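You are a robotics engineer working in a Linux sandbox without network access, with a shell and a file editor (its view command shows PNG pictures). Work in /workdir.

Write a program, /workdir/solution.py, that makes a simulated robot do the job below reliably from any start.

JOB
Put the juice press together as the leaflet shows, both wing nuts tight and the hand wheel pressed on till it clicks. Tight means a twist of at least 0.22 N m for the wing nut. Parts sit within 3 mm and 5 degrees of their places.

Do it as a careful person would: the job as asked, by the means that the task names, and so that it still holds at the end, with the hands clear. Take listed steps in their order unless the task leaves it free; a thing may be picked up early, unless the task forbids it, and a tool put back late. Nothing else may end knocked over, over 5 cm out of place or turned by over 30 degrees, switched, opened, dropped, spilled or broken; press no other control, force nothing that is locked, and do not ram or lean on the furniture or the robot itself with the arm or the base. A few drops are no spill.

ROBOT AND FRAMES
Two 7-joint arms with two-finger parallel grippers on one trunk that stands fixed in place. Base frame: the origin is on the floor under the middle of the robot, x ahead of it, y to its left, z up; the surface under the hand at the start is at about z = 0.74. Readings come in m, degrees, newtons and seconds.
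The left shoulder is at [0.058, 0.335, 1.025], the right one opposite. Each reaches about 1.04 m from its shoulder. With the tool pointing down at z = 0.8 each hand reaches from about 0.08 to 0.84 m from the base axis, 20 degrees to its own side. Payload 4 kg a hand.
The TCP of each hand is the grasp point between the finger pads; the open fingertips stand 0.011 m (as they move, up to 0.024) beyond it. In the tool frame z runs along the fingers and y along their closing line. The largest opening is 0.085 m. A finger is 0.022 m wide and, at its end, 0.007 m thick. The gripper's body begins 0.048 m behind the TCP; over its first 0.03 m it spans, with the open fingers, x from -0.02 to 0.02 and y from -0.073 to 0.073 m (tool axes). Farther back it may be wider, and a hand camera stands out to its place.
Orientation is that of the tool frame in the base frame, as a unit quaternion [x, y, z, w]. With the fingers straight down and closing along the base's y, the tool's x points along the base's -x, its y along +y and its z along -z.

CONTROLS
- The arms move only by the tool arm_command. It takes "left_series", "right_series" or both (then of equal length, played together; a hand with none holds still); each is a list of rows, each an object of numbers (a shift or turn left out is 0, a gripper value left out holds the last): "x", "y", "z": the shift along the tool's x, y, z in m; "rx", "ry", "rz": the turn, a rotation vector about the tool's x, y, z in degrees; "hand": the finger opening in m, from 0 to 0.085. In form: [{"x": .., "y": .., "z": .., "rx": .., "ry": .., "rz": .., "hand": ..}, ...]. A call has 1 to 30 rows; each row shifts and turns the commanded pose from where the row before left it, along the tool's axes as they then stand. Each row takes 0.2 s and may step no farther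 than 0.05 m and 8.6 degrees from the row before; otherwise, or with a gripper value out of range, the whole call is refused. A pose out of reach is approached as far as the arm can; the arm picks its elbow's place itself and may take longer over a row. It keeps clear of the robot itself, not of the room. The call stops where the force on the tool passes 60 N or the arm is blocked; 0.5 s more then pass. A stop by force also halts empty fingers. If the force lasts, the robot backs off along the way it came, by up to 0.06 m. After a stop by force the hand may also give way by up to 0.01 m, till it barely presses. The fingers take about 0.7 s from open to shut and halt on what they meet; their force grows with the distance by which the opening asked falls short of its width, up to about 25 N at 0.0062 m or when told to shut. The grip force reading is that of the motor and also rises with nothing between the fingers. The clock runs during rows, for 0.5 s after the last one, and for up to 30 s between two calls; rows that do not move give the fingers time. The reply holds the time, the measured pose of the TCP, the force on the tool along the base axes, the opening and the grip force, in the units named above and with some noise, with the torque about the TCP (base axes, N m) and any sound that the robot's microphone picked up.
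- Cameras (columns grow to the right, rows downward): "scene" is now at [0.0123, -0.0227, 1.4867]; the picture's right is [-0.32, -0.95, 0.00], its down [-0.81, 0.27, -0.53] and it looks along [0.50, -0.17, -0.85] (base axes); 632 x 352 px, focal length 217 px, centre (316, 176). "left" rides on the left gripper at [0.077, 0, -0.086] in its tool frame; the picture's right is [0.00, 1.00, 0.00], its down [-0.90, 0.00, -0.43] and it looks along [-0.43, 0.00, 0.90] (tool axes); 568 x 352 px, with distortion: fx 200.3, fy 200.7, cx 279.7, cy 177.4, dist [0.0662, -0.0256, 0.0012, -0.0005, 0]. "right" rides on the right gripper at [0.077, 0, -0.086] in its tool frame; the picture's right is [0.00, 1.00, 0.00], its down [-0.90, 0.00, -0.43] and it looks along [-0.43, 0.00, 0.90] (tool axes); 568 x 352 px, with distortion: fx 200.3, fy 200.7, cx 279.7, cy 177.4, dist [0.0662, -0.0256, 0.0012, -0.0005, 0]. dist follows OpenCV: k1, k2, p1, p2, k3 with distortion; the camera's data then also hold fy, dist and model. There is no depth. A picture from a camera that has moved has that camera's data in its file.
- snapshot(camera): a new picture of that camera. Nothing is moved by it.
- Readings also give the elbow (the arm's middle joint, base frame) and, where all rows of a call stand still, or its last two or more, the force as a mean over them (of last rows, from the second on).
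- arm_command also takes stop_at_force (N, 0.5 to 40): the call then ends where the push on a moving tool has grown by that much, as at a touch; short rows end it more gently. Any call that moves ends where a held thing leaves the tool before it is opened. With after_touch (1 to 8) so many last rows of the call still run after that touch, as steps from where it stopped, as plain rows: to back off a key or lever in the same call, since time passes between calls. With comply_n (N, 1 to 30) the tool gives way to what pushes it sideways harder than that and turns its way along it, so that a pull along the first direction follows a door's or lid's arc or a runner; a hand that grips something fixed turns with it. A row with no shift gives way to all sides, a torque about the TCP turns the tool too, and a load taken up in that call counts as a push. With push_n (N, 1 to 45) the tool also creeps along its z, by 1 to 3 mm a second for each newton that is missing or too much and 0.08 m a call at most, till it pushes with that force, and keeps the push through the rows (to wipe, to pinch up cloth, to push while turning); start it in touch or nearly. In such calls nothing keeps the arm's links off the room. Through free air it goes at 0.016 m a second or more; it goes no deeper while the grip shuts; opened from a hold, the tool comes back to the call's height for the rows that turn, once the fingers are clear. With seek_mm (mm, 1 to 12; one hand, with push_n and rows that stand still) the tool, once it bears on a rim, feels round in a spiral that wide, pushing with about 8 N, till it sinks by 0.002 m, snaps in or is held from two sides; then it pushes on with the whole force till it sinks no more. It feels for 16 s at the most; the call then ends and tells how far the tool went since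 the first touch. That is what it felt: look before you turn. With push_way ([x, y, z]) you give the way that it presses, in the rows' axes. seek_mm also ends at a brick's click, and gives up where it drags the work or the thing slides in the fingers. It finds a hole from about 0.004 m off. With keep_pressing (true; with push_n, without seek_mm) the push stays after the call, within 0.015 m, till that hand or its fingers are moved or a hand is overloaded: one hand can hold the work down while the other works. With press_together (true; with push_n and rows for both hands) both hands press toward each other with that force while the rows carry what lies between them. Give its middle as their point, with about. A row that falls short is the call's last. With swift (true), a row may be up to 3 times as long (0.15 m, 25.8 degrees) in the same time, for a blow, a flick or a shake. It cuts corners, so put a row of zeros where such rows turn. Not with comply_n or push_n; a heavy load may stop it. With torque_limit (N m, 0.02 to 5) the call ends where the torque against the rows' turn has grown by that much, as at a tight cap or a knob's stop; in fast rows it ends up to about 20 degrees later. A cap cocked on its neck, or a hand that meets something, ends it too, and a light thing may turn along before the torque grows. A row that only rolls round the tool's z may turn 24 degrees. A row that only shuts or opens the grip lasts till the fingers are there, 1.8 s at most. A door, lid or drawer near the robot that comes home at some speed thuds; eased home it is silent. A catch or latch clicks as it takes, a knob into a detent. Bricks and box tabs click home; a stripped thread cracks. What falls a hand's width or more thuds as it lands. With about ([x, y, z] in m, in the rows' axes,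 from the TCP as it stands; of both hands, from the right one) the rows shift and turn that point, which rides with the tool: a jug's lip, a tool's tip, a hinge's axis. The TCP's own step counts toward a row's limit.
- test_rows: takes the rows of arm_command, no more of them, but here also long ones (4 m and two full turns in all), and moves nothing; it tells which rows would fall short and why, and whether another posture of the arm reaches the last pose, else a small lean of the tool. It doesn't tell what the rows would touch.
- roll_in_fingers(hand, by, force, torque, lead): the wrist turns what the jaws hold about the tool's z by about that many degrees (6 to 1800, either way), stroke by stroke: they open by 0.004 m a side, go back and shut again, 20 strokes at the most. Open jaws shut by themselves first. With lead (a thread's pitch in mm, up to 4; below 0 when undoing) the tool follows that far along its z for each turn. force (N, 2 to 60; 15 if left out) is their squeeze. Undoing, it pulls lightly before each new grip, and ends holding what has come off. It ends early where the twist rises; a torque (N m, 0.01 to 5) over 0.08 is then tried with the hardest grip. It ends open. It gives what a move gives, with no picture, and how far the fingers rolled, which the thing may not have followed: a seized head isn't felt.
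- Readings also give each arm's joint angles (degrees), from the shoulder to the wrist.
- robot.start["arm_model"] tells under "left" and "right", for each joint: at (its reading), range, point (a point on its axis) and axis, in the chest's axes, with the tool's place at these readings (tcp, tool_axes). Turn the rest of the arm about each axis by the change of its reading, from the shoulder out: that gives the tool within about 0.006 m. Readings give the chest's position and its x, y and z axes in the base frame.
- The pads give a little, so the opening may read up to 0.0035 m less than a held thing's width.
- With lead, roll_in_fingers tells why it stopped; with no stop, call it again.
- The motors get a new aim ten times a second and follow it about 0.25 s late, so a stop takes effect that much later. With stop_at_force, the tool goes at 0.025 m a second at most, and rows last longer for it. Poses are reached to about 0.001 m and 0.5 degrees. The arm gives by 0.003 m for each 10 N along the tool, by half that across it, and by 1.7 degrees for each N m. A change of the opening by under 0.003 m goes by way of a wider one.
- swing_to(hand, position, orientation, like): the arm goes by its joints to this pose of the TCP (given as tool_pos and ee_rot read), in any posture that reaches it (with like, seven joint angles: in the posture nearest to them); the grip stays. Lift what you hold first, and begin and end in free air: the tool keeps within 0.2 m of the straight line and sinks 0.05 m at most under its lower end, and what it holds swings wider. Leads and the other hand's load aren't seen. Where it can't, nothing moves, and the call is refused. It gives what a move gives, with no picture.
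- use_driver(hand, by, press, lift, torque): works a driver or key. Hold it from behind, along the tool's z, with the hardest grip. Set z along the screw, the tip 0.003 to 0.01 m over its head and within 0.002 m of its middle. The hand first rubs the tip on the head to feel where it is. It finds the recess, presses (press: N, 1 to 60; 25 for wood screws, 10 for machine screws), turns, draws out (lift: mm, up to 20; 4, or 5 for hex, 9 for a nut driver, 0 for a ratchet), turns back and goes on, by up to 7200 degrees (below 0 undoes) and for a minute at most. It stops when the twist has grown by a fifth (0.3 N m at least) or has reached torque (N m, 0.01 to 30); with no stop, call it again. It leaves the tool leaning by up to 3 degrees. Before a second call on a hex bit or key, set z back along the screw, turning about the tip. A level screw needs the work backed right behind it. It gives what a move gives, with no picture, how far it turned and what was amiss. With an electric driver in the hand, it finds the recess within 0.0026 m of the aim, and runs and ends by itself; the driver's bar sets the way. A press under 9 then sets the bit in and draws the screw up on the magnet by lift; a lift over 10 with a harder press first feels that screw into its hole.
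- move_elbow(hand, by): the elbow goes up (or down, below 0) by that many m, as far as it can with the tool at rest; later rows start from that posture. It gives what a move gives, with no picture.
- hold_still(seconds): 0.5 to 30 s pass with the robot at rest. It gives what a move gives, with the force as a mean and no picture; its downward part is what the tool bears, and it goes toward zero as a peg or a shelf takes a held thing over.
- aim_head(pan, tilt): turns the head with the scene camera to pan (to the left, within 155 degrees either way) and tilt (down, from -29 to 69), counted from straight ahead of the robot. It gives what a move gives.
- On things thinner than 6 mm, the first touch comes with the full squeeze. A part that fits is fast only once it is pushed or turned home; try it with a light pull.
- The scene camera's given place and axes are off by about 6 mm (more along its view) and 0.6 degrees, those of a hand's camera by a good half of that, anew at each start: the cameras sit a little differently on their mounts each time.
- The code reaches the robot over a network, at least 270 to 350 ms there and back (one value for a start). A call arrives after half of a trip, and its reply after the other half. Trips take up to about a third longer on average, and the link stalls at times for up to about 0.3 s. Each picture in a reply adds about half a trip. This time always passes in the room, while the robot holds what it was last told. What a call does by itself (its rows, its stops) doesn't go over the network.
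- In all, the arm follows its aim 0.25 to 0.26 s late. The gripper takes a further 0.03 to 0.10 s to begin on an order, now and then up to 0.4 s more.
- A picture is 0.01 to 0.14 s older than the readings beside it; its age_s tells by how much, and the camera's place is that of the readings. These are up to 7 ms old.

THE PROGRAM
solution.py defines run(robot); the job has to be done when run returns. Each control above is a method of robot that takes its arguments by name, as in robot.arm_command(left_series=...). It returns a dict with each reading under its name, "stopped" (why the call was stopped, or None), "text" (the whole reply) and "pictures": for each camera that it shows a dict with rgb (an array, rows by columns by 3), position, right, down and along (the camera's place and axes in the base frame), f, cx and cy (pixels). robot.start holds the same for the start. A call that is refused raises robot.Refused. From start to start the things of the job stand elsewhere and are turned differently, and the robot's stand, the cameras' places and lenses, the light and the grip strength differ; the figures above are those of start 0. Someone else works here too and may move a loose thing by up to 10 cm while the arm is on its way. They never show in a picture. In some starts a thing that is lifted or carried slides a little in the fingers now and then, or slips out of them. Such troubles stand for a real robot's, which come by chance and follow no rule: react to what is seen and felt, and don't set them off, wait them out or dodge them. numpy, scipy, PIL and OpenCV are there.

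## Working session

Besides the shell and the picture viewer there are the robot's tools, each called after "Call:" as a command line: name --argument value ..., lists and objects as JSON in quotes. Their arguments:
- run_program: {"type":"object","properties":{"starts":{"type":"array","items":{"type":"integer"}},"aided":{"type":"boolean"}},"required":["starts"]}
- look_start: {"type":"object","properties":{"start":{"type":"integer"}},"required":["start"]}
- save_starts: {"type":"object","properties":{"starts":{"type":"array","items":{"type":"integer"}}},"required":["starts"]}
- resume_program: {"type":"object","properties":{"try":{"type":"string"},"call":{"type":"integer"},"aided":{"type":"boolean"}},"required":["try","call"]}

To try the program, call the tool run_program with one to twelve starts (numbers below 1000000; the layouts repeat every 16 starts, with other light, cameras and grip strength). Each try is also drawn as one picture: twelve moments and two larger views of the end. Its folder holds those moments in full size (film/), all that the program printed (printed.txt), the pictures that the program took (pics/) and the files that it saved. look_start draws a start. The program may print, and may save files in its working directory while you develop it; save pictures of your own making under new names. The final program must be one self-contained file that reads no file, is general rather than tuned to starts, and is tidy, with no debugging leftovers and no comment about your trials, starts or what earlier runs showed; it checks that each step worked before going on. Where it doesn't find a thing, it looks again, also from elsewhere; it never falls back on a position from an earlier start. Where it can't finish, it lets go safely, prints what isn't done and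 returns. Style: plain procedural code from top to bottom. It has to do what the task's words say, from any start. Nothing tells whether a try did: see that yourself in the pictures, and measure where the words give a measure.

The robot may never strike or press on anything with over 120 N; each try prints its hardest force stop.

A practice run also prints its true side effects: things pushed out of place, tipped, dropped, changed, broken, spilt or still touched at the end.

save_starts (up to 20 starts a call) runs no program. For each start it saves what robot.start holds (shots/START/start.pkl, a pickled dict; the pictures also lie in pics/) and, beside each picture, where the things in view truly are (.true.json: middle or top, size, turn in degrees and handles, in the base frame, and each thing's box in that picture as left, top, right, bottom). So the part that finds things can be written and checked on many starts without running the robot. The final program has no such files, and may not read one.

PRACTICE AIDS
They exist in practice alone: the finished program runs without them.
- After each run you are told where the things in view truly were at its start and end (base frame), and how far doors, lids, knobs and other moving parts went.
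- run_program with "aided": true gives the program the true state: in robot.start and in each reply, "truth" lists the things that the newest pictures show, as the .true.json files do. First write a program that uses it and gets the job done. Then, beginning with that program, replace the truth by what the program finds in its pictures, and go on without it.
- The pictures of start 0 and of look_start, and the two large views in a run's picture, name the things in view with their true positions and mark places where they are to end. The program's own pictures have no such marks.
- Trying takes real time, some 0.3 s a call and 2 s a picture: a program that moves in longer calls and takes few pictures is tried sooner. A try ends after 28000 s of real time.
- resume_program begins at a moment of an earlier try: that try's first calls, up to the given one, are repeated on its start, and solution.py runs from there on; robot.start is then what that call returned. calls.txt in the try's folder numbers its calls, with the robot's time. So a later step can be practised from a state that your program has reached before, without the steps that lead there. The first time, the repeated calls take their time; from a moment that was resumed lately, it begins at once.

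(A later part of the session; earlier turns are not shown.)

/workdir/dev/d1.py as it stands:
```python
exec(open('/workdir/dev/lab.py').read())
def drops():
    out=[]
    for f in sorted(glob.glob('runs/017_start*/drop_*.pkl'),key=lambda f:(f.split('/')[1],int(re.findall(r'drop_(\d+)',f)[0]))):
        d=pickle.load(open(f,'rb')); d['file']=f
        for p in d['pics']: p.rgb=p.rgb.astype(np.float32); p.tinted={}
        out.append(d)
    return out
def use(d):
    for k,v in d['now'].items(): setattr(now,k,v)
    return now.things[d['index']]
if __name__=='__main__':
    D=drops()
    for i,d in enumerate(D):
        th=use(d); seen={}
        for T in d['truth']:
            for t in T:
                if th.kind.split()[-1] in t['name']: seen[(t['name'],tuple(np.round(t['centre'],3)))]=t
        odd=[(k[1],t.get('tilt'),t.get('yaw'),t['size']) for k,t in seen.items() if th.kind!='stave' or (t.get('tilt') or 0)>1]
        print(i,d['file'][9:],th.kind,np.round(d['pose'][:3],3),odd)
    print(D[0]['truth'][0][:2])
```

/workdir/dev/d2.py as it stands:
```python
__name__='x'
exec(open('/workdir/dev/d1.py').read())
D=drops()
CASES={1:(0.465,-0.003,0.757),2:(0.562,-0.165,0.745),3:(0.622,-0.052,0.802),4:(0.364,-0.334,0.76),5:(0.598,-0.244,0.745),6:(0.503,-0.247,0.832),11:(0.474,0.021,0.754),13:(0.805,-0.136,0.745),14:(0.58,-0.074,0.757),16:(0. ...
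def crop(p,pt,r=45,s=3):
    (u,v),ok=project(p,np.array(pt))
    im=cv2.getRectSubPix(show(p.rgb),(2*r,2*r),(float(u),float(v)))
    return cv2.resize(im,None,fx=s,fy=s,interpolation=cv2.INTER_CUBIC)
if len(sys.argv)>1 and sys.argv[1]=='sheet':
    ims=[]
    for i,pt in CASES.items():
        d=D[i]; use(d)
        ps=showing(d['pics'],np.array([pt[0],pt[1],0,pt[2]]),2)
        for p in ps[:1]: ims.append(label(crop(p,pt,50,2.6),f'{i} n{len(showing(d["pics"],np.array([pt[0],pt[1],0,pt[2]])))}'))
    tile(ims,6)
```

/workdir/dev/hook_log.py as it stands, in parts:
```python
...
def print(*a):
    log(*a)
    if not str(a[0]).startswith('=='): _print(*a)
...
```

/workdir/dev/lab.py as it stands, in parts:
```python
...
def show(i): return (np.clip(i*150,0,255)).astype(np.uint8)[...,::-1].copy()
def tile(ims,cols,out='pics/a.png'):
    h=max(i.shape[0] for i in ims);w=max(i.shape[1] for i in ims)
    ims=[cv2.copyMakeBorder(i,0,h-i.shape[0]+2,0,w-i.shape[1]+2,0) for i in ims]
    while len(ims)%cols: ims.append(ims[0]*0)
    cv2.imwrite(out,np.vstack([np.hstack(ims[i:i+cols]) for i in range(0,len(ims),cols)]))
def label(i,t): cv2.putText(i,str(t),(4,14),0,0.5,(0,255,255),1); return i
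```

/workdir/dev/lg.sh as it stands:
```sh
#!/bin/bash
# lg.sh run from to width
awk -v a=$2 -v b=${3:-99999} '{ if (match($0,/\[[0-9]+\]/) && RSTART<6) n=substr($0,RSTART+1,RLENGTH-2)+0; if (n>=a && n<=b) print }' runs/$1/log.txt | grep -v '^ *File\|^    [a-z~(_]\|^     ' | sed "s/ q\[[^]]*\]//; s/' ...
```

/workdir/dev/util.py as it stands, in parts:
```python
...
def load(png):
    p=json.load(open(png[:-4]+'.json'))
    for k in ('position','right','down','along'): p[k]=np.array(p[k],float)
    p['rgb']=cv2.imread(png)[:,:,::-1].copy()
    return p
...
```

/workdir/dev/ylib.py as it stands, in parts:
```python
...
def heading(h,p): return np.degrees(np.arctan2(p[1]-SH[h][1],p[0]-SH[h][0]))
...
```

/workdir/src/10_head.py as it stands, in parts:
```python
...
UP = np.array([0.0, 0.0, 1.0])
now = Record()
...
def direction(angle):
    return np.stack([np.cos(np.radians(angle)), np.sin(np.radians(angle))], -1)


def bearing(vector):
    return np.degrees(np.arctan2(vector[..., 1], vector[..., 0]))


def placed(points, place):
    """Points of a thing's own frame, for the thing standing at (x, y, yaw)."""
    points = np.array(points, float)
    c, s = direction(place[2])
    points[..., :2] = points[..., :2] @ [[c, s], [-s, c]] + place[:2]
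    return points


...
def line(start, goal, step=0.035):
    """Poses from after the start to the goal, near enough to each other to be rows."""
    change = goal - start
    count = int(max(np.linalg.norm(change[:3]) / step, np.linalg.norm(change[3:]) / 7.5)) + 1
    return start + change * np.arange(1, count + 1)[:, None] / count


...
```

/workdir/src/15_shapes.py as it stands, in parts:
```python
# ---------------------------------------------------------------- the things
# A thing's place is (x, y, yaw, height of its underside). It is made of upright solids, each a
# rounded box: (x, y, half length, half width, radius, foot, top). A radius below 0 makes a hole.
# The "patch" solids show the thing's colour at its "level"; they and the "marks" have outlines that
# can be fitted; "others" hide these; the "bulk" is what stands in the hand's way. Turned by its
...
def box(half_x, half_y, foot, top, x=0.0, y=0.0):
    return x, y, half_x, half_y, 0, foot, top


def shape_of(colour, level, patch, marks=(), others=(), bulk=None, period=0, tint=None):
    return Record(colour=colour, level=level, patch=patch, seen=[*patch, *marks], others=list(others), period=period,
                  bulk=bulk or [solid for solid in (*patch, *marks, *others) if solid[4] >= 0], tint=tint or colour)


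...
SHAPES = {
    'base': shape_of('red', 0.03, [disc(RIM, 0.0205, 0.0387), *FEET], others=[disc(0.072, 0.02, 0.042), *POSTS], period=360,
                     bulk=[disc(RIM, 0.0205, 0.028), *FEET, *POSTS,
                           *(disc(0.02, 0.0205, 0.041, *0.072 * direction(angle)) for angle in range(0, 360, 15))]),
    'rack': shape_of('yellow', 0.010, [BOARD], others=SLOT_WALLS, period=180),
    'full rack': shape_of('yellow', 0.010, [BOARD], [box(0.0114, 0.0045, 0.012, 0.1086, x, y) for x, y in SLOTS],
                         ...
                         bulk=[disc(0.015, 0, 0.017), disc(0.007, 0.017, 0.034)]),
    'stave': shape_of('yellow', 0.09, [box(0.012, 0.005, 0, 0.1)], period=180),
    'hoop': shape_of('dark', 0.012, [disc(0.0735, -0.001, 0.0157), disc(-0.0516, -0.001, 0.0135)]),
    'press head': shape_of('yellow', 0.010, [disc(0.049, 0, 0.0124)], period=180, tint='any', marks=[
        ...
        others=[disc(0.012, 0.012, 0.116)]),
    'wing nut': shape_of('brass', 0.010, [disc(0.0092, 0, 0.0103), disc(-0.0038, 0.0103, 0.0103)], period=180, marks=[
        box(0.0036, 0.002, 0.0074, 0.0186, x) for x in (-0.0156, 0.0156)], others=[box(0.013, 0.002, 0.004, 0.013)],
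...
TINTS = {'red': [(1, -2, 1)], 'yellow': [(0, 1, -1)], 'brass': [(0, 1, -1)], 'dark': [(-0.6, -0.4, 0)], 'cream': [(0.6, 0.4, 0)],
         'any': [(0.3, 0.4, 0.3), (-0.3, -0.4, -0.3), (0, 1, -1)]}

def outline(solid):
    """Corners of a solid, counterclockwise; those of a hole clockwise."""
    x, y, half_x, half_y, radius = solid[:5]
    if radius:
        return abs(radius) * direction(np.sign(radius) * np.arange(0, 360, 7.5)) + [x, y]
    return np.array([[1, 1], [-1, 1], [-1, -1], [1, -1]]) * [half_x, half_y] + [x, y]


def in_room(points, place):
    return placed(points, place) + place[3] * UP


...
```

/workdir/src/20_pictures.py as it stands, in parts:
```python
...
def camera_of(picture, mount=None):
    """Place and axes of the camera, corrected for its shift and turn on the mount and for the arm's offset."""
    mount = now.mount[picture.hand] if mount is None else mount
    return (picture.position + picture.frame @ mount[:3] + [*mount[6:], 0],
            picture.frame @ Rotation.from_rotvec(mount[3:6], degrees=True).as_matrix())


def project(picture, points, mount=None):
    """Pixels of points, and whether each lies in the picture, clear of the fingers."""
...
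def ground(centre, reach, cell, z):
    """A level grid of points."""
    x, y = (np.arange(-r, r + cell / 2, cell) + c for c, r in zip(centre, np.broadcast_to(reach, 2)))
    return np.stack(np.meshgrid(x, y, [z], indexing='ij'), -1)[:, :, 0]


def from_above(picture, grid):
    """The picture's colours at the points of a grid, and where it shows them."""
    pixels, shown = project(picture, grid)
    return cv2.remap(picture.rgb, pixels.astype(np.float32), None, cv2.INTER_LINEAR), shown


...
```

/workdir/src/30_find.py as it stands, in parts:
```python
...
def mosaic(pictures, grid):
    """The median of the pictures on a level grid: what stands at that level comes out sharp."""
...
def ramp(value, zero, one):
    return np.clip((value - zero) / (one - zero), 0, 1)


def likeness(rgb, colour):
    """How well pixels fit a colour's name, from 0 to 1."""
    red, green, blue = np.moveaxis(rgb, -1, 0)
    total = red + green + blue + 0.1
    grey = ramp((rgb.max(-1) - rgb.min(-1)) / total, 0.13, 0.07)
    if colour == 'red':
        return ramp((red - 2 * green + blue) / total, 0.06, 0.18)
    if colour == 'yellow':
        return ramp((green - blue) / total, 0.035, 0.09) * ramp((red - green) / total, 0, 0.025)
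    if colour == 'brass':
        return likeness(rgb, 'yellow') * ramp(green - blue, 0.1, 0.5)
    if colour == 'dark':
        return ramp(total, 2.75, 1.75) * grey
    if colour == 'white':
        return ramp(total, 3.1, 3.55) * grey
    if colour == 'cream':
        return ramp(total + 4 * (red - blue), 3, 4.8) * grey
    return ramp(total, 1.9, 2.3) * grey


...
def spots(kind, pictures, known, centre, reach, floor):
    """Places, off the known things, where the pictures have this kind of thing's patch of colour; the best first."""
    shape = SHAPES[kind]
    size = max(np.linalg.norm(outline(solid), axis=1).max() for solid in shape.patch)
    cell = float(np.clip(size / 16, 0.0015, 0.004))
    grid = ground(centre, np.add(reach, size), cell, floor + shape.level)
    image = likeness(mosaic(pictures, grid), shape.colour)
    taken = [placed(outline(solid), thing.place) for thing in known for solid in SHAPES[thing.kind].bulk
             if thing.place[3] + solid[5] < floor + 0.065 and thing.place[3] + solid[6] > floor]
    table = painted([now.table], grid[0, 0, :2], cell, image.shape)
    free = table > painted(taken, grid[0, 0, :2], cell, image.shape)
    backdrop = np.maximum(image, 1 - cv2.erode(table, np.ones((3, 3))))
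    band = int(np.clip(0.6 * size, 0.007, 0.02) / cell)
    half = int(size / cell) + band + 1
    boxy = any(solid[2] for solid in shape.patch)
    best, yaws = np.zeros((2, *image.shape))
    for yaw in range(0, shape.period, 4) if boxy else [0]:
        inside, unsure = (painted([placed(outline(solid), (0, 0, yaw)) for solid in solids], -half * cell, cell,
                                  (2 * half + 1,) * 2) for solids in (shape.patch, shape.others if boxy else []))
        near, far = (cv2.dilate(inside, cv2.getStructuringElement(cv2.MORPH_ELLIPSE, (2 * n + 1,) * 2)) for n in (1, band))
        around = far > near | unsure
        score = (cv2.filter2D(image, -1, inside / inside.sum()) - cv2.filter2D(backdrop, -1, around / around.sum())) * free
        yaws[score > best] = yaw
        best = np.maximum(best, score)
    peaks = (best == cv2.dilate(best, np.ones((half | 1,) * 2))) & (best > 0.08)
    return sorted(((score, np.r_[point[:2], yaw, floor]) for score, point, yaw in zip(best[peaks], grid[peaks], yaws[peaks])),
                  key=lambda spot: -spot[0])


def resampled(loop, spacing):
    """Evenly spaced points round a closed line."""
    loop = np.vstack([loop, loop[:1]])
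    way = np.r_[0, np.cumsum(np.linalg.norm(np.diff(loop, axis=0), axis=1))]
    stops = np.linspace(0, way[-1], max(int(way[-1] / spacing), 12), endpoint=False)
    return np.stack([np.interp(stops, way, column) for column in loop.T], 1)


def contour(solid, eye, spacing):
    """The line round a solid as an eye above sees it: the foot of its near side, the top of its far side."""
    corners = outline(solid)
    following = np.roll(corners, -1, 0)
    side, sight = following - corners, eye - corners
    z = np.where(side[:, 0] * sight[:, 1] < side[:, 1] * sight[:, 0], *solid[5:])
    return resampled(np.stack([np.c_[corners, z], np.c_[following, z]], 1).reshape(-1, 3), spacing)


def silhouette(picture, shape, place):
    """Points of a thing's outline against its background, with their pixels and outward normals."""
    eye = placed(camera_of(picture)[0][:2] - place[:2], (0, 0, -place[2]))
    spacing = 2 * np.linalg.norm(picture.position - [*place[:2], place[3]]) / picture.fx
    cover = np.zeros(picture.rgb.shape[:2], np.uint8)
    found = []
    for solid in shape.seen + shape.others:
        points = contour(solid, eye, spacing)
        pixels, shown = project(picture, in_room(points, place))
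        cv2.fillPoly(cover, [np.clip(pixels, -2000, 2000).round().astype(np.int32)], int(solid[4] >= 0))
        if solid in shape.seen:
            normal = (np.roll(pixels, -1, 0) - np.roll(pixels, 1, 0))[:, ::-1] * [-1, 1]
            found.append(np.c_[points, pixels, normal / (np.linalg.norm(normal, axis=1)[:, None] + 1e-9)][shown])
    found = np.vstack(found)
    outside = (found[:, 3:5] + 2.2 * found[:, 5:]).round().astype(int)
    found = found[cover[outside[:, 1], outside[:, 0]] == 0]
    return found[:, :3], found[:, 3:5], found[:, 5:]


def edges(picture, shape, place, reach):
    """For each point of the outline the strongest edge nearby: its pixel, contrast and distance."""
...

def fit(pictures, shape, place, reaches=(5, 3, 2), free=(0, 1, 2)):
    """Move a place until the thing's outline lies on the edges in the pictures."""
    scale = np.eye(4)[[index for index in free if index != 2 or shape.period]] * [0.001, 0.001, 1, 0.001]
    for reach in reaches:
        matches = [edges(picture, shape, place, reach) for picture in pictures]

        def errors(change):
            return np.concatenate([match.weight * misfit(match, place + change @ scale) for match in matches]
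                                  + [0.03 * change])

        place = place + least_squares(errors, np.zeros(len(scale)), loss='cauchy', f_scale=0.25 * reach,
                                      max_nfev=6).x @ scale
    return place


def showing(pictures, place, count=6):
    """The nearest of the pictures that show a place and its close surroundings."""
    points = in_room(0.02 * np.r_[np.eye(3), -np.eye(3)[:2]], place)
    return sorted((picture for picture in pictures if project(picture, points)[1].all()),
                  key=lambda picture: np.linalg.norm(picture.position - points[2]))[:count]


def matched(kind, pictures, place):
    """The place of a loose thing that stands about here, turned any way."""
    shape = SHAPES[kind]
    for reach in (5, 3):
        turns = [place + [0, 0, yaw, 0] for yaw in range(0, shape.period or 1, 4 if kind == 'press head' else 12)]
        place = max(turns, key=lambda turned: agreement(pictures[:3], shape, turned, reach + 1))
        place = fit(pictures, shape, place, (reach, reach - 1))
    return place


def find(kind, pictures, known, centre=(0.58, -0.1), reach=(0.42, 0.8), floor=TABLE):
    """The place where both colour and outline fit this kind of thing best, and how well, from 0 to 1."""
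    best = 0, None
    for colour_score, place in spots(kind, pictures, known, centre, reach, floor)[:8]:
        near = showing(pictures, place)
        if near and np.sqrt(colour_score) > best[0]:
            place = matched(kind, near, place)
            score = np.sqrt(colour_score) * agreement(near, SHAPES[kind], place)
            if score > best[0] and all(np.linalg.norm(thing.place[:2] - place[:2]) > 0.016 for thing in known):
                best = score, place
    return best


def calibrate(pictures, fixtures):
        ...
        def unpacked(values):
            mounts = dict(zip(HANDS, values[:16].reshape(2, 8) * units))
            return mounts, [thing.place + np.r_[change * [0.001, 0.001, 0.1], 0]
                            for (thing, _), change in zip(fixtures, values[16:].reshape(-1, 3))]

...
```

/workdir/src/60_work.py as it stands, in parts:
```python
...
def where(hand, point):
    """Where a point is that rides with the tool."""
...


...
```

View /workdir/pics/a.png

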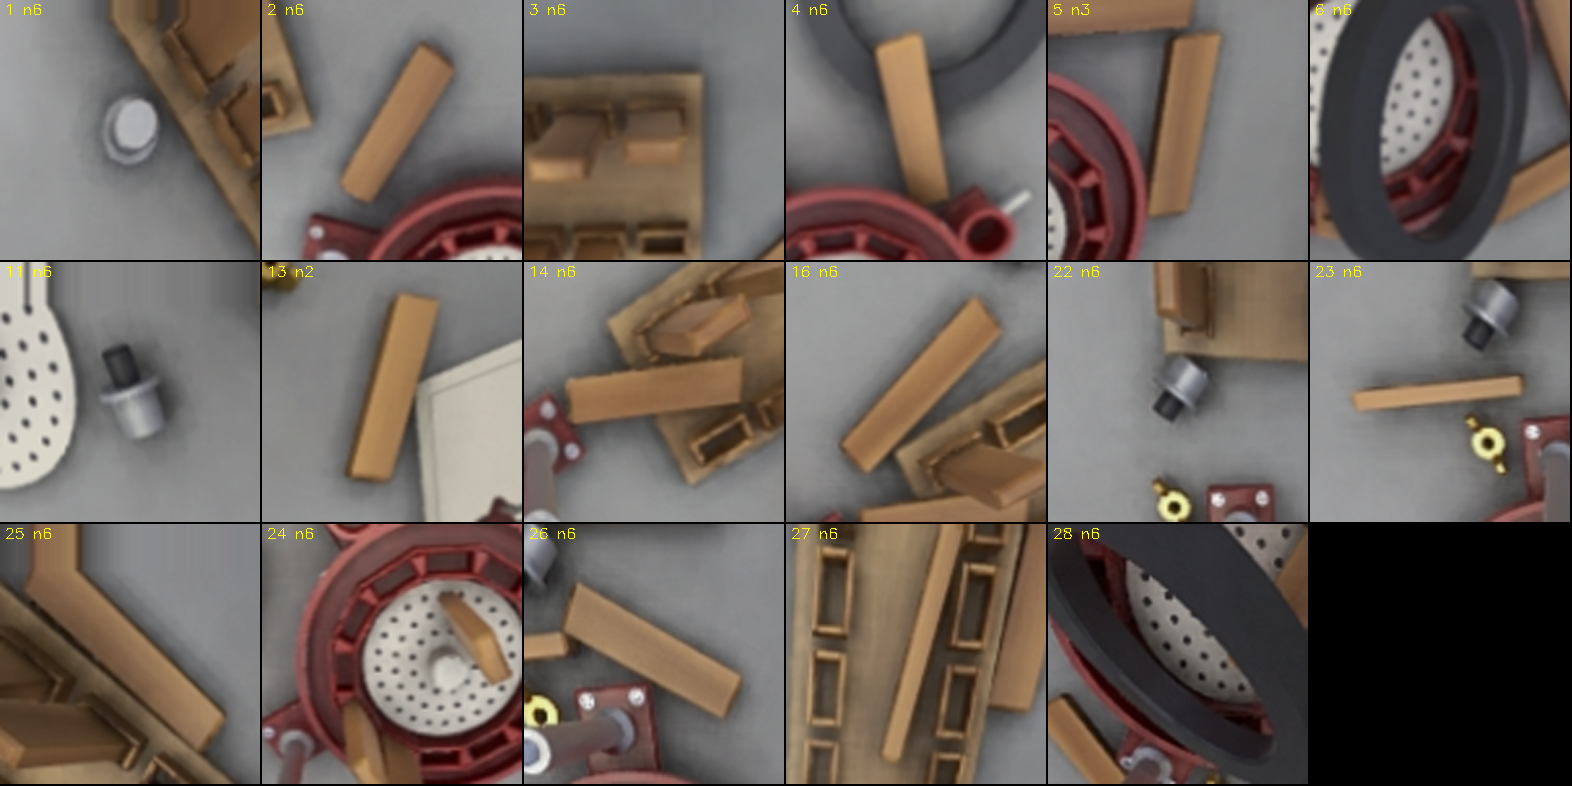

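```bash
cd /workdir && dev/lg.sh 017_start2 42 60 230; python - <<'EOF'
__name__='x'
exec(open('/workdir/dev/d1.py').read())
D=drops()
for i in (6,17,28,23):
    d=D[i]; use(d); seen={}
    for T in d['truth']:
        for t in T:
            if t['name'].startswith('stave') or 'stave' in t['name']:
                c=np.array(t['centre']); 
                if abs(c[2]-0.818)<0.004: seen[tuple(c)]=t
    print(i)
    for c,t in seen.items():
        rel=placed(np.array(c[:2])-now.base.place[:2],(0,0,-now.base.place[2])); print('  ang %.0f r %.1f z %.4f tilt %s'%(bearing(rel),np.linalg.norm(rel)*1000,c[2],t['tilt']))
EOF
```

```text
 [42] pic left
== [42] t101 stave [ 0. -0.062 0. ]
 # plan stave left cost 2.54 span 0.024 from [ 0.538 0.2679 85.4432 0.752 ] to [ 0.47 -0.2219 0.0107 0.768 ] pick [ 0.5358 0.2681 0.8584 175.4432 -8. ] put [ 0.47 -0.2197 0.8744 90.0107 -8. ]
 [43] t105.6 pick_up>go l 535.2 268.5 889.3 y175.5 l-8.1 s-0.3 F[-0.6,0.1,-0.5] w31.3 
 [44] t106.7 pick_up>pick_up l 534.8 267.6 883.8 y175.5 l-8.1 s-0.3 F[-0.4,-0.1,0.1] w31.3 {sf: 5} 
 [45] t108.6 g>lower l 535.1 268.4 857.4 y175.5 l-8.1 s-0.3 F[0.0,-0.8,0.5] w31.3 {sf: 4} 
 # lower gap -1.0 off [-0.4 0.7]
 [46] t110.2 pick_up>set_finge l 535.2 268.4 857.8 y175.5 l-8.1 s-0.3 F[-0.1,0.5,-0.1] w24.0 
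 [47] t111.3 pick_up>pick_up l 535.9 267.0 877.0 y175.5 l-8.1 s-0.3 F[-0.1,0.5,0.5] w24.0 
 [48] t117.2 set_down>go l 468.8 -220.7 906.7 y90.1 l-8.0 s0.1 F[-0.5,-1.0,-0.6] w24.0 
 [49] t118.6 lower>centre l 468.7 -219.6 893.6 y90.1 l-8.0 s0.1 F[0.1,-0.2,-0.9] w24.0 {sf: 5} 
 [50] t119.6 lower>centre l 470.8 -220.4 893.7 y90.1 l-8.0 s0.1 F[-0.4,0.4,0.0] w24.0 {sf: 5} 
 [51] t120.7 lower>centre l 469.8 -220.1 893.6 y90.1 l-8.0 s0.1 F[-0.3,-0.2,0.8] w24.0 {sf: 5} 
 [52] t123.0 g>lower l 470.2 -219.8 875.0 y90.1 l-8.0 s0.1 F[-0.5,0.0,0.4] w24.0 {sf: 10} row 1: TOUCH 
 # lower gap 1.2 off [0.4 0.2]
 [53] t124.3 let_go>set_finge l 470.5 -219.9 873.8 y90.1 l-8.0 s0.1 F[-0.7,-0.3,-0.8] w31.0 
 [54] t125.4 fit_part>let_go l 470.0 -219.2 905.6 y90.1 l-8.0 s0.1 F[-0.7,-0.4,-0.4] w31.0 
== [54] t125 stave [ 0. 0.062 180. ]
 # plan stave left cost 2.55 span 0.024 from [ 0.4682 0.2735 85.4432 0.752 ] to [ 0.47 -0.0979 180.0107 0.768 ] pick [ 0.4704 0.2733 0.8584 175.4432 8. ] put [ 0.47 -0.1001 0.8744 90.0107 8. ]
 [55] t130.6 pick_up>go l 470.5 274.2 888.4 y175.5 l8.0 s-0.0 F[0.1,-0.7,-0.6] w31.0 
 [56] t131.6 pick_up>pick_up l 471.5 273.8 883.6 y175.4 l8.0 s-0.1 F[-0.3,0.8,0.5] w31.0 {sf: 5} 
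 [57] t132.7 lower>centre l 469.6 271.8 884.0 y175.4 l8.0 s-0.1 F[0.5,-0.1,0.7] w31.0 {sf: 5} 
 [58] t133.8 lower>centre l 469.9 272.9 883.1 y175.4 l8.0 s-0.1 F[0.0,0.3,0.6] w31.0 {sf: 5} 
 [59] t135.7 g>lower l 469.4 273.7 857.6 y175.4 l8.0 s-0.1 F[-0.4,0.3,-0.2] w31.0 {sf: 4} 
 # lower gap -0.8 off [-0.6 0.8]
 [60] t137.2 pick_up>set_finge l 469.5 273.6 857.9 y175.4 l8.0 s-0.1 F[0.0,0.1,-0.1] w23.9 
6
  ang -62 r 56.3 z 0.8180 tilt 7
17
  ang -120 r 62.4 z 0.8180 tilt 0
  ang -149 r 62.0 z 0.8180 tilt 0
  ang -1 r 62.0 z 0.8180 tilt 0
  ang 90 r 60.9 z 0.8180 tilt 0
28
  ang -150 r 62.3 z 0.8180 tilt 0
  ang -60 r 61.5 z 0.8180 tilt 0
  ang -31 r 58.4 z 0.8180 tilt 5
  ang -90 r 65.1 z 0.8180 tilt 5
  ang -180 r 59.0 z 0.8180 tilt 4
23
  ang -90 r 60.1 z 0.8180 tilt 3
```

```bash
cd /workdir && ls pics | head -40; ls runs/015_start2 | head; ls runs/015_start2/film; head -20 runs/015_start2/calls.txt
```

```text
a.png
b.png
m0.png
m1.png
calls.txt
film
film.png
log.txt
pics
printed.txt
solution.py
state_101.pkl
state_116.pkl
state_131.pkl
00_0s.png
01_129s.png
02_276s.png
03_671s.png
04_1129s.png
05_1541s.png
06_2326s.png
07_3009s.png
08_3697s.png
09_4542s.png
10_5299s.png
11_6389s.png
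1 7.1 s swing_to
2 16.0 s swing_to
3 18.4 s arm_command
4 18.9 s snapshot
5 21.9 s arm_command
6 22.2 s snapshot
7 25.2 s arm_command
8 25.6 s snapshot
9 28.3 s arm_command
10 28.8 s snapshot
11 32.6 s arm_command
12 35.1 s arm_command
13 35.4 s snapshot
14 38.5 s arm_command
15 38.9 s snapshot
16 42.0 s arm_command
17 42.4 s snapshot
18 45.0 s arm_command
19 45.4 s snapshot
20 52.7 s arm_command
```

```bash
cd /workdir && cat > dev/d3.py <<'EOF'
__name__='x'
exec(open('/workdir/dev/d2.py').read())
def stat(ps,pts):
    out=[]
    for p in ps:
        c,s=from_above(p,np.array(pts)[None])
        if s.any():
            c=np.median(c[s],0); t=c.sum(); out.append([t,(c[0]-c[1])/t,(c[1]-c[2])/t])
    return np.array(out)
for i,top in ((2,.75),(5,.75),(14,.762),(16,.75),(23,.764),(25,.75),(26,.75),(27,.776)):
    d=D[i]; use(d); pt=CASES[i]
    a=stat(d['pics'],[[pt[0],pt[1],top]]); b=stat(d['pics'],[[*placed((x,0),now.rack.place),0.7506] for x in np.arange(-.1,.1,.02)])
    print(i,'stave',a.min(0).round(3),a.max(0).round(3),'board',(b.min(0).round(3),b.max(0).round(3)) if len(b) else '')
ims=[]
for i in (14,27,25,24):
    d=D[i]; use(d); pt=CASES[i] if i!=24 else CASES[24]
    if i==24: d=D[25]
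    g=ground(pt[:2],0.1,0.0015,pt[2]+0.005); m=mosaic(d['pics'],g)
    ims.append(cv2.resize(show(m),None,fx=2.5,fy=2.5))
    for f in (m[...,0]-m[...,2],m[...,0]-m[...,1]):
        ims.append(cv2.resize(cv2.cvtColor(np.clip(f/np.percentile(f,99)*255,0,255).astype(np.uint8),cv2.COLOR_GRAY2BGR),None,fx=2.5,fy=2.5))
tile(ims,6)
EOF
python dev/d3.py; python -c "
import json,glob
f=glob.glob('/workdir/shots/0/pics/*scene.true.json')[0]; print([t['name'] for t in json.load(open(f))['things']]); print({k:v for k,v in json.load(open(f)).items() if k!='things'})"
```

```text
2 stave [2.265 0.1   0.082] [2.55  0.107 0.095] board (array([1.665, 0.079, 0.082], dtype=float32), array([2.328, 0.134, 0.124], dtype=float32))
5 stave [1.957 0.112 0.085] [2.284 0.128 0.104] board (array([1.58 , 0.08 , 0.082], dtype=float32), array([2.3  , 0.101, 0.134], dtype=float32))
14 stave [ 2.1    0.014 -0.007] [2.575 0.129 0.105] board (array([1.693, 0.075, 0.091], dtype=float32), array([2.553, 0.113, 0.107], dtype=float32))
16 stave [2.234 0.111 0.099] [2.387 0.13  0.107] board (array([2.459, 0.068, 0.09 ], dtype=float32), array([2.698, 0.091, 0.103], dtype=float32))
23 stave [2.81  0.084 0.086] [3.042 0.097 0.113] board (array([1.932, 0.067, 0.076], dtype=float32), array([2.219, 0.086, 0.097], dtype=float32))
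25 stave [2.025 0.099 0.086] [2.219 0.122 0.101] board (array([1.461, 0.06 , 0.08 ], dtype=float32), array([3.05 , 0.129, 0.112], dtype=float32))
26 stave [2.27  0.085 0.076] [2.49  0.11  0.096] board (array([2.445, 0.071, 0.089], dtype=float32), array([2.702, 0.072, 0.098], dtype=float32))
27 stave [2.32  0.09  0.095] [2.781 0.11  0.117] board (array([2.131, 0.06 , 0.071], dtype=float32), array([2.575, 0.076, 0.111], dtype=float32))
['drain plate', 'juice strainer', 'oak stave', 'oak stave', 'oak stave', 'oak stave', 'oak stave', 'oak stave', 'oak stave', 'oak stave', 'oak stave', 'oak stave', 'oak stave', 'oak stave', 'basket hoop', 'press head']
{'time_s': 0.0}
```

View /workdir/pics/a.png

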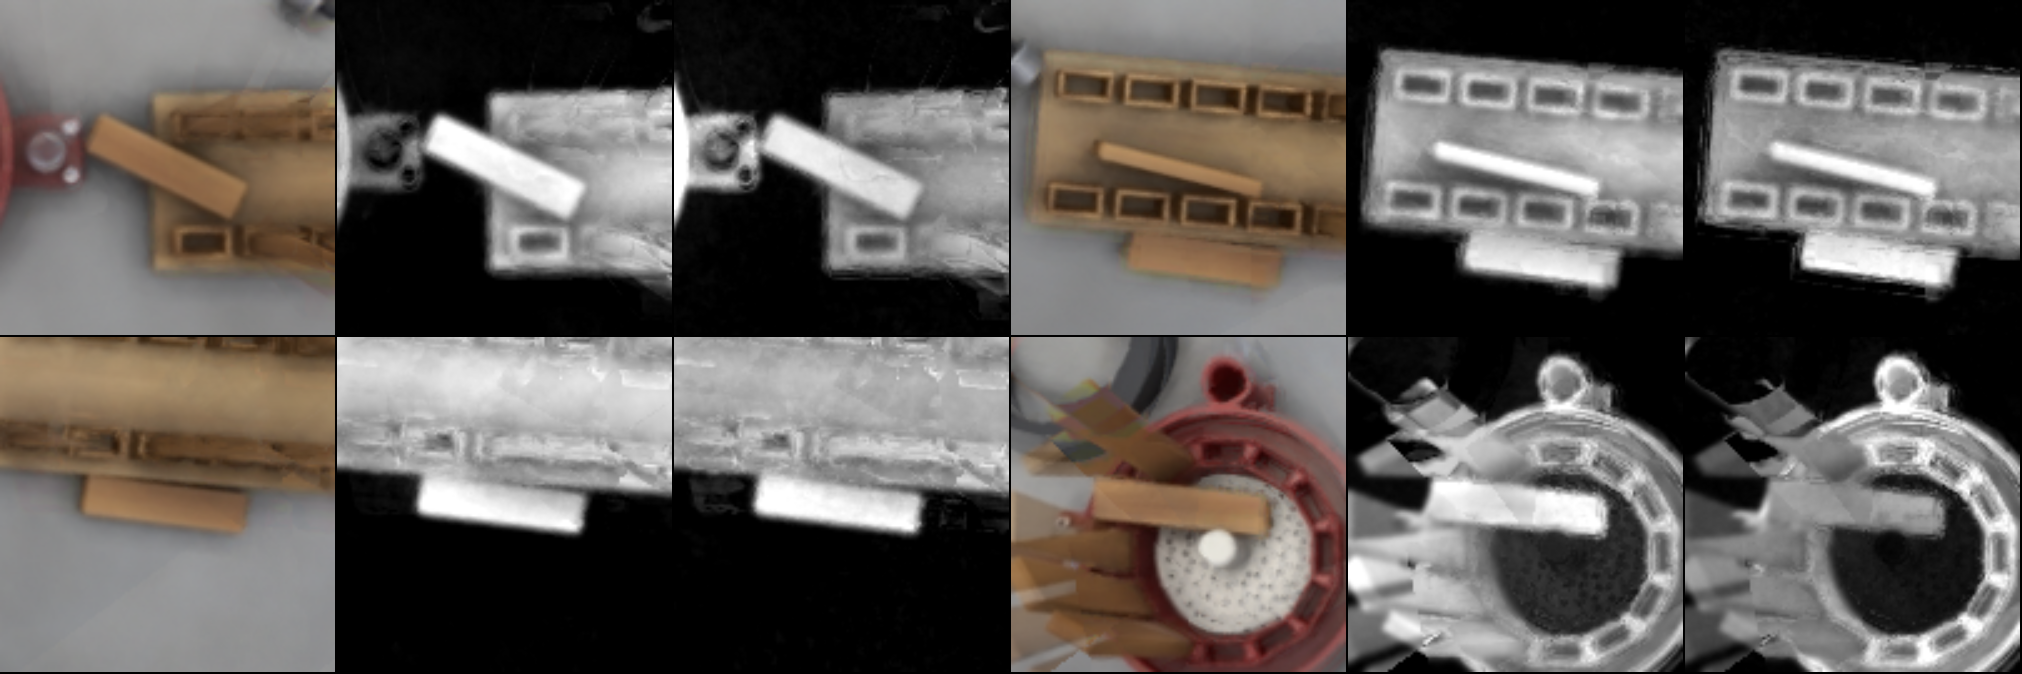

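```bash
cd /workdir && cp -r src src_before_fallen && python - <<'EOF'
import re
def sub(f,a,b,n=1):
    s=open(f).read(); assert s.count(a)>=1,(f,a); assert n==0 or s.count(a)==n,(f,a,s.count(a)); open(f,'w').write(s.replace(a,b))
f='src/15_shapes.py'
sub(f,"""# A thing's place is (x, y, yaw, height of its underside). It is made of upright solids, each a
# rounded box: (x, y, half length, half width, radius, foot, top). A radius below 0 makes a hole.
""","""# A thing's place is (x, y, yaw, height of its underside, tip about x, tip about y). It is made of solids,
# each a rounded box: (x, y, half length, half width, radius, foot, top). A radius below 0 makes a hole.
""")
sub(f,"""def in_room(points, place):
    return placed(points, place) + place[3] * UP
""","""def corners_of(solid):
    return np.vstack([np.insert(outline(solid), 2, z, 1) for z in solid[5:]])


def top_of(kind):
    return max(solid[6] for solid in SHAPES[kind].bulk)


def standing(point, yaw, z):
    return np.array([*point[:2], yaw, z, 0, 0], float)


def attitude(place):
    \"\"\"A thing's own axes, as columns.\"\"\"
    return cv2.Rodrigues(np.radians([*place[4:], 0]))[0] @ cv2.Rodrigues(np.radians(place[2]) * UP)[0]


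def in_room(points, place):
    return points @ attitude(place).T + place[[0, 1, 3]]


def middle_of(kind, place):
    return in_room(top_of(kind) / 2 * UP, place)


def tipped(kind, middle, heading, tip, spin):
    \"\"\"The place of a thing that is turned by the spin about its own axis, with its top tipped towards a heading.\"\"\"
    place = np.r_[0, 0, heading + spin, 0, tip * direction(heading + 90)]
    place[[0, 1, 3]] = middle - middle_of(kind, place)
    return place
""")
sub(f,"""    'stave': shape_of('yellow', 0.09, [box(0.012, 0.005, 0, 0.1)], period=180),
""","""    'stave': shape_of('oak', 0.095, [box(0.0118, 0.0048, 0, 0.1)], period=180),
    'flat stave': shape_of('oak', 0.009, [box(0.05, 0.012, 0, 0.01)], period=180),
    'stave on edge': shape_of('oak', 0.022, [box(0.05, 0.005, 0, 0.024)], period=180),
""")
sub(f,"""         'any': [""","""         'oak': [(0, 1, -1), (0.6, 0, -0.6)], 'any': [""")
f='src/30_find.py'
sub(f,"""    if colour == 'dark':""","""    if colour == 'oak':
        return likeness(rgb, 'yellow') * ramp(red - blue, 0.1, 0.6)
    if colour == 'dark':""")
sub(f,"(score, np.r_[point[:2], yaw, floor])","(score, standing(point, yaw, floor))")
sub(f,'''def contour(solid, eye, spacing):
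    """The line round a solid as an eye above sees it: the foot of its near side, the top of its far side."""
    corners = outline(solid)
    following = np.roll(corners, -1, 0)
    side, sight = following - corners, eye - corners
    z = np.where(side[:, 0] * sight[:, 1] < side[:, 1] * sight[:, 0], *solid[5:])
    return resampled(np.stack([np.c_[corners, z], np.c_[following, z]], 1).reshape(-1, 3), spacing)
''','''def contour(solid, eye, spacing):
    """The line round a solid as an eye sees it; of a hole, the foot of its far side and the top of its near side."""
    if solid[4] < 0:
        corners = outline(solid)
        return resampled(np.c_[corners, np.where(((corners - solid[:2]) * (eye[:2] - corners)).sum(1) < 0, *solid[5:])], spacing)
    corners = corners_of(solid)
    sight = corners.mean(0) - eye
    across = np.cross([1, 1e-3, 0], sight)
    flat = (corners - eye) @ np.c_[np.cross(sight, across), across, sight]
    return resampled(corners[cv2.convexHull(np.float32(flat[:, :2] / flat[:, 2:]), returnPoints=False)[:, 0]], spacing)
''')
sub(f,"""    eye = placed(camera_of(picture)[0][:2] - place[:2], (0, 0, -place[2]))
""","""    eye = (camera_of(picture)[0] - place[[0, 1, 3]]) @ attitude(place)
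""")
sub(f,"scale = np.eye(4)[[index for index in free if index != 2 or shape.period]] * [0.001, 0.001, 1, 0.001]","scale = np.eye(6)[[index for index in range(free) if index != 2 or shape.period]] * [0.001, 0.001, 1, 0.001, 1, 1]")
sub(f,"free=(0, 1, 2)","free=3")
sub(f,'''"""Move a place until the thing's outline lies on the edges in the pictures."""''','''"""Change the first so many numbers of a place until the thing's outline lies on the edges in the pictures."""''')
sub(f,"place + [0, 0, yaw, 0] for","place + [0, 0, yaw, 0, 0, 0] for")
sub(f,"np.r_[change * [0.001, 0.001, 0.1], 0]","np.r_[change * [0.001, 0.001, 0.1], 0, 0, 0]")
sub(f,'''def showing(pictures, place, count=6):
    """The nearest of the pictures that show a place and its close surroundings."""
    points = in_room(0.02 * np.r_[np.eye(3), -np.eye(3)[:2]], place)
''','''def showing(pictures, point, count=6):
    """The nearest of the pictures that show a point and its close surroundings."""
    points = point + 0.02 * np.r_[np.eye(3), -np.eye(3)[:2]]
''')
sub(f,"near = showing(pictures, place)","near = showing(pictures, place[[0, 1, 3]])")
EOF
cat > dev/d4.py <<'EOF'
__name__='x'
exec(open('/workdir/dev/d1.py').read())
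D=drops()
def use(d):
    for k,v in d['now'].items(): setattr(now,k,v)
    for t in now.things:
        if len(t.place)==4: t.place=np.r_[t.place,0,0]
    return now.things[d['index']]
def draw(p,shape,place,r=50,s=2.6,pt=None):
    pt=middle_of('stave',place) if pt is None else pt
    (u,v),ok=project(p,np.array(pt))
    im=cv2.resize(cv2.getRectSubPix(show(p.rgb),(2*r,2*r),(float(u),float(v))),None,fx=s,fy=s,interpolation=cv2.INTER_CUBIC)
    if shape is not None:
        _,px,n=silhouette(p,shape,place)
        for q,m in zip(px,n):
            a=(q-[u,v]+r)*s; cv2.line(im,tuple(a.astype(int)),tuple((a+m*3).astype(int)),(0,255,0),1)
    return im
EOF
python - <<'EOF'
exec(open('/workdir/dev/d4.py').read())
d=D[2]; use(d); p=d['pics'][0]
ims=[draw(p,SHAPES['stave'],tipped('stave',np.array([0.562,-0.165,0.745]),-107+k,90,90)) for k in (0,90)]
for t in now.things:
    if t.kind in('hoop','press head','wing nut','base'):
        ps=showing(d['pics'],t.place[[0,1,3]])
        if ps: ims.append(draw(ps[0],SHAPES[t.kind],t.place,r=70,s=2,pt=t.place[[0,1,3]]))
tile(ims,6)
t0=time.time(); 
for _ in range(50): edges(p,SHAPES['stave'],tipped('stave',np.array([0.562,-0.165,0.745]),-107,90,90),3)
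print((time.time()-t0)/50)
EOF
```

```text
0.00052032470703125
```

View /workdir/pics/a.png

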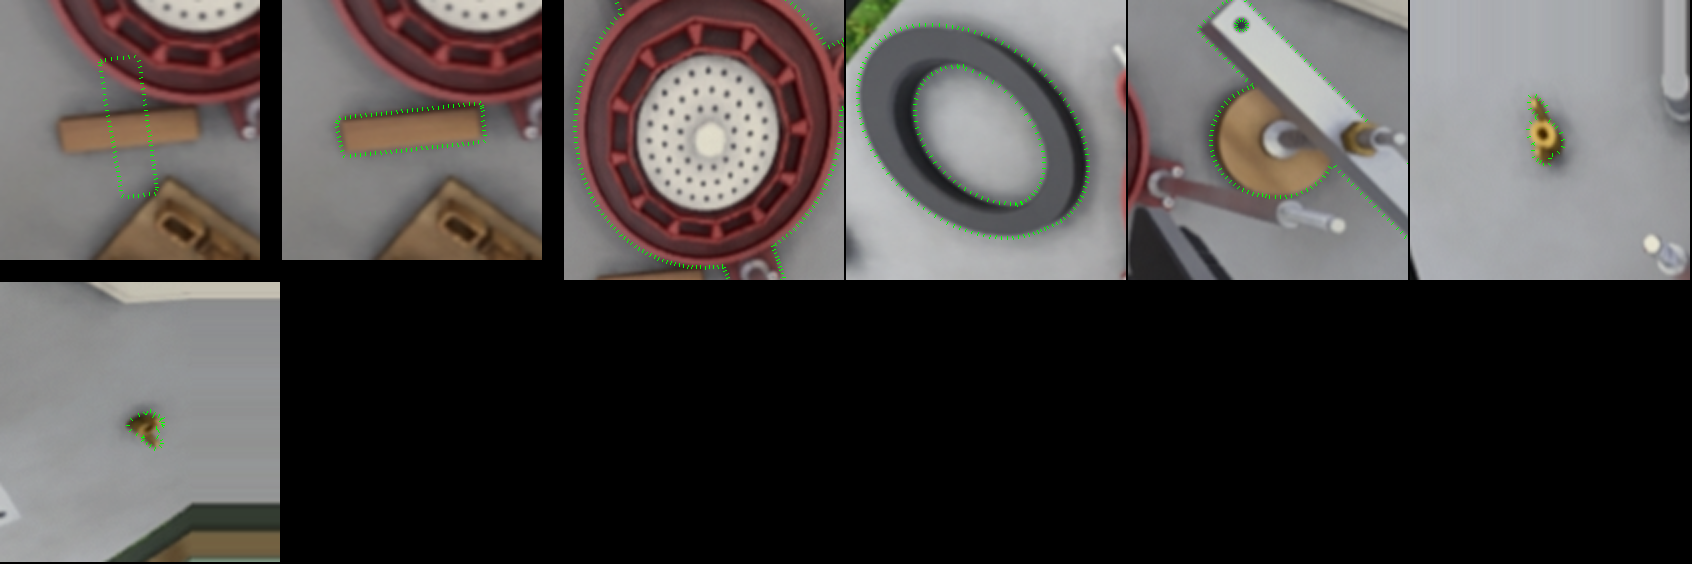

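```bash
cd /workdir && python - <<'EOF'
exec(open('/workdir/dev/d4.py').read())
ims=[]
for i in (7,18,29,8,19,20,30):
    d=D[i]; th=use(d)
    g=ground(d['pose'][:2],0.26,0.0012,0.75); m=show(mosaic(d['pics'],g))
    for t in now.things:
        if t.kind==th.kind:
            a=((t.place[:2]-g[0,0,:2])/0.0012).astype(int); cv2.circle(m,(int(a[1]),int(a[0])),25,(0,255,0) if t is th else (255,0,0),1)
    ims.append(label(m,f'{i} {th.kind} {g[0,0,:2].round(3)}'))
tile(ims,4)
EOF
```

```text
(no output)
```

View /workdir/pics/a.png

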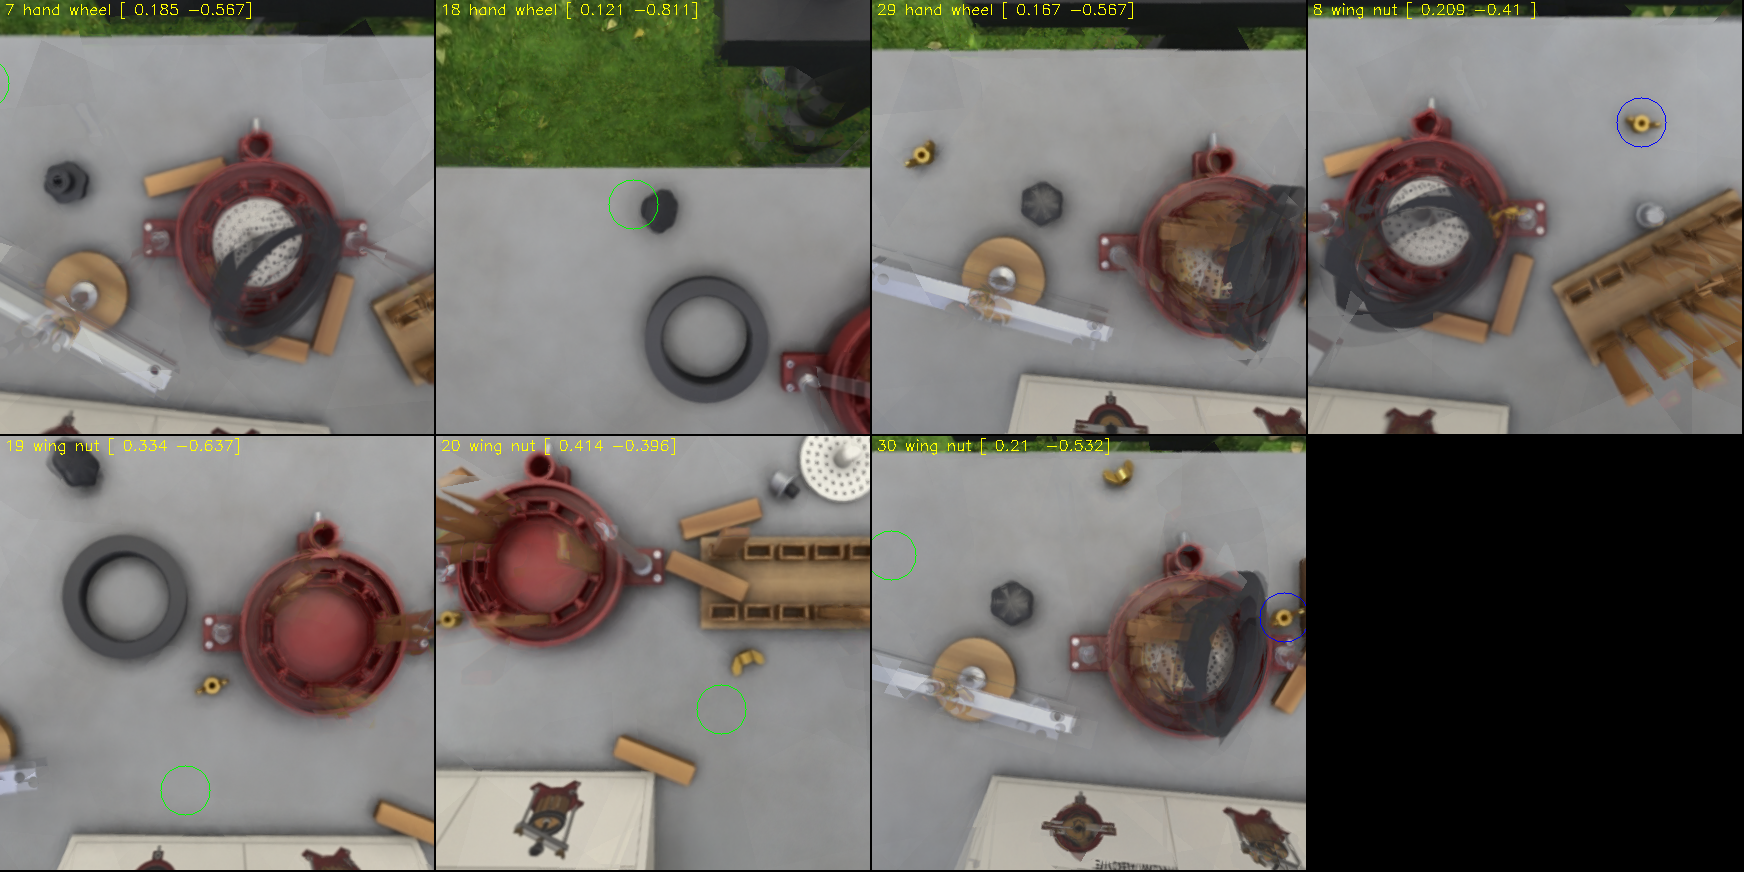

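```bash
cd /workdir && python - <<'EOF'
exec(open('/workdir/dev/d4.py').read())
ims=[]
for i,pt in ((11,(0.474,0.021,0.754)),(22,(0.437,0.031,0.754)),(1,(0.465,-0.003,0.757)),(20,(0.414+0.0012*226,-0.396+0.0012*312,0.749)),(18,(0.121+0.0012*210,-0.811+0.0012*224,0.755))):
    d=D[i]; th=use(d)
    for p in d['pics']: ims.append(draw(p,None,None,r=22,s=6,pt=pt))
tile(ims,6)
EOF
```

```text
(no output)
```

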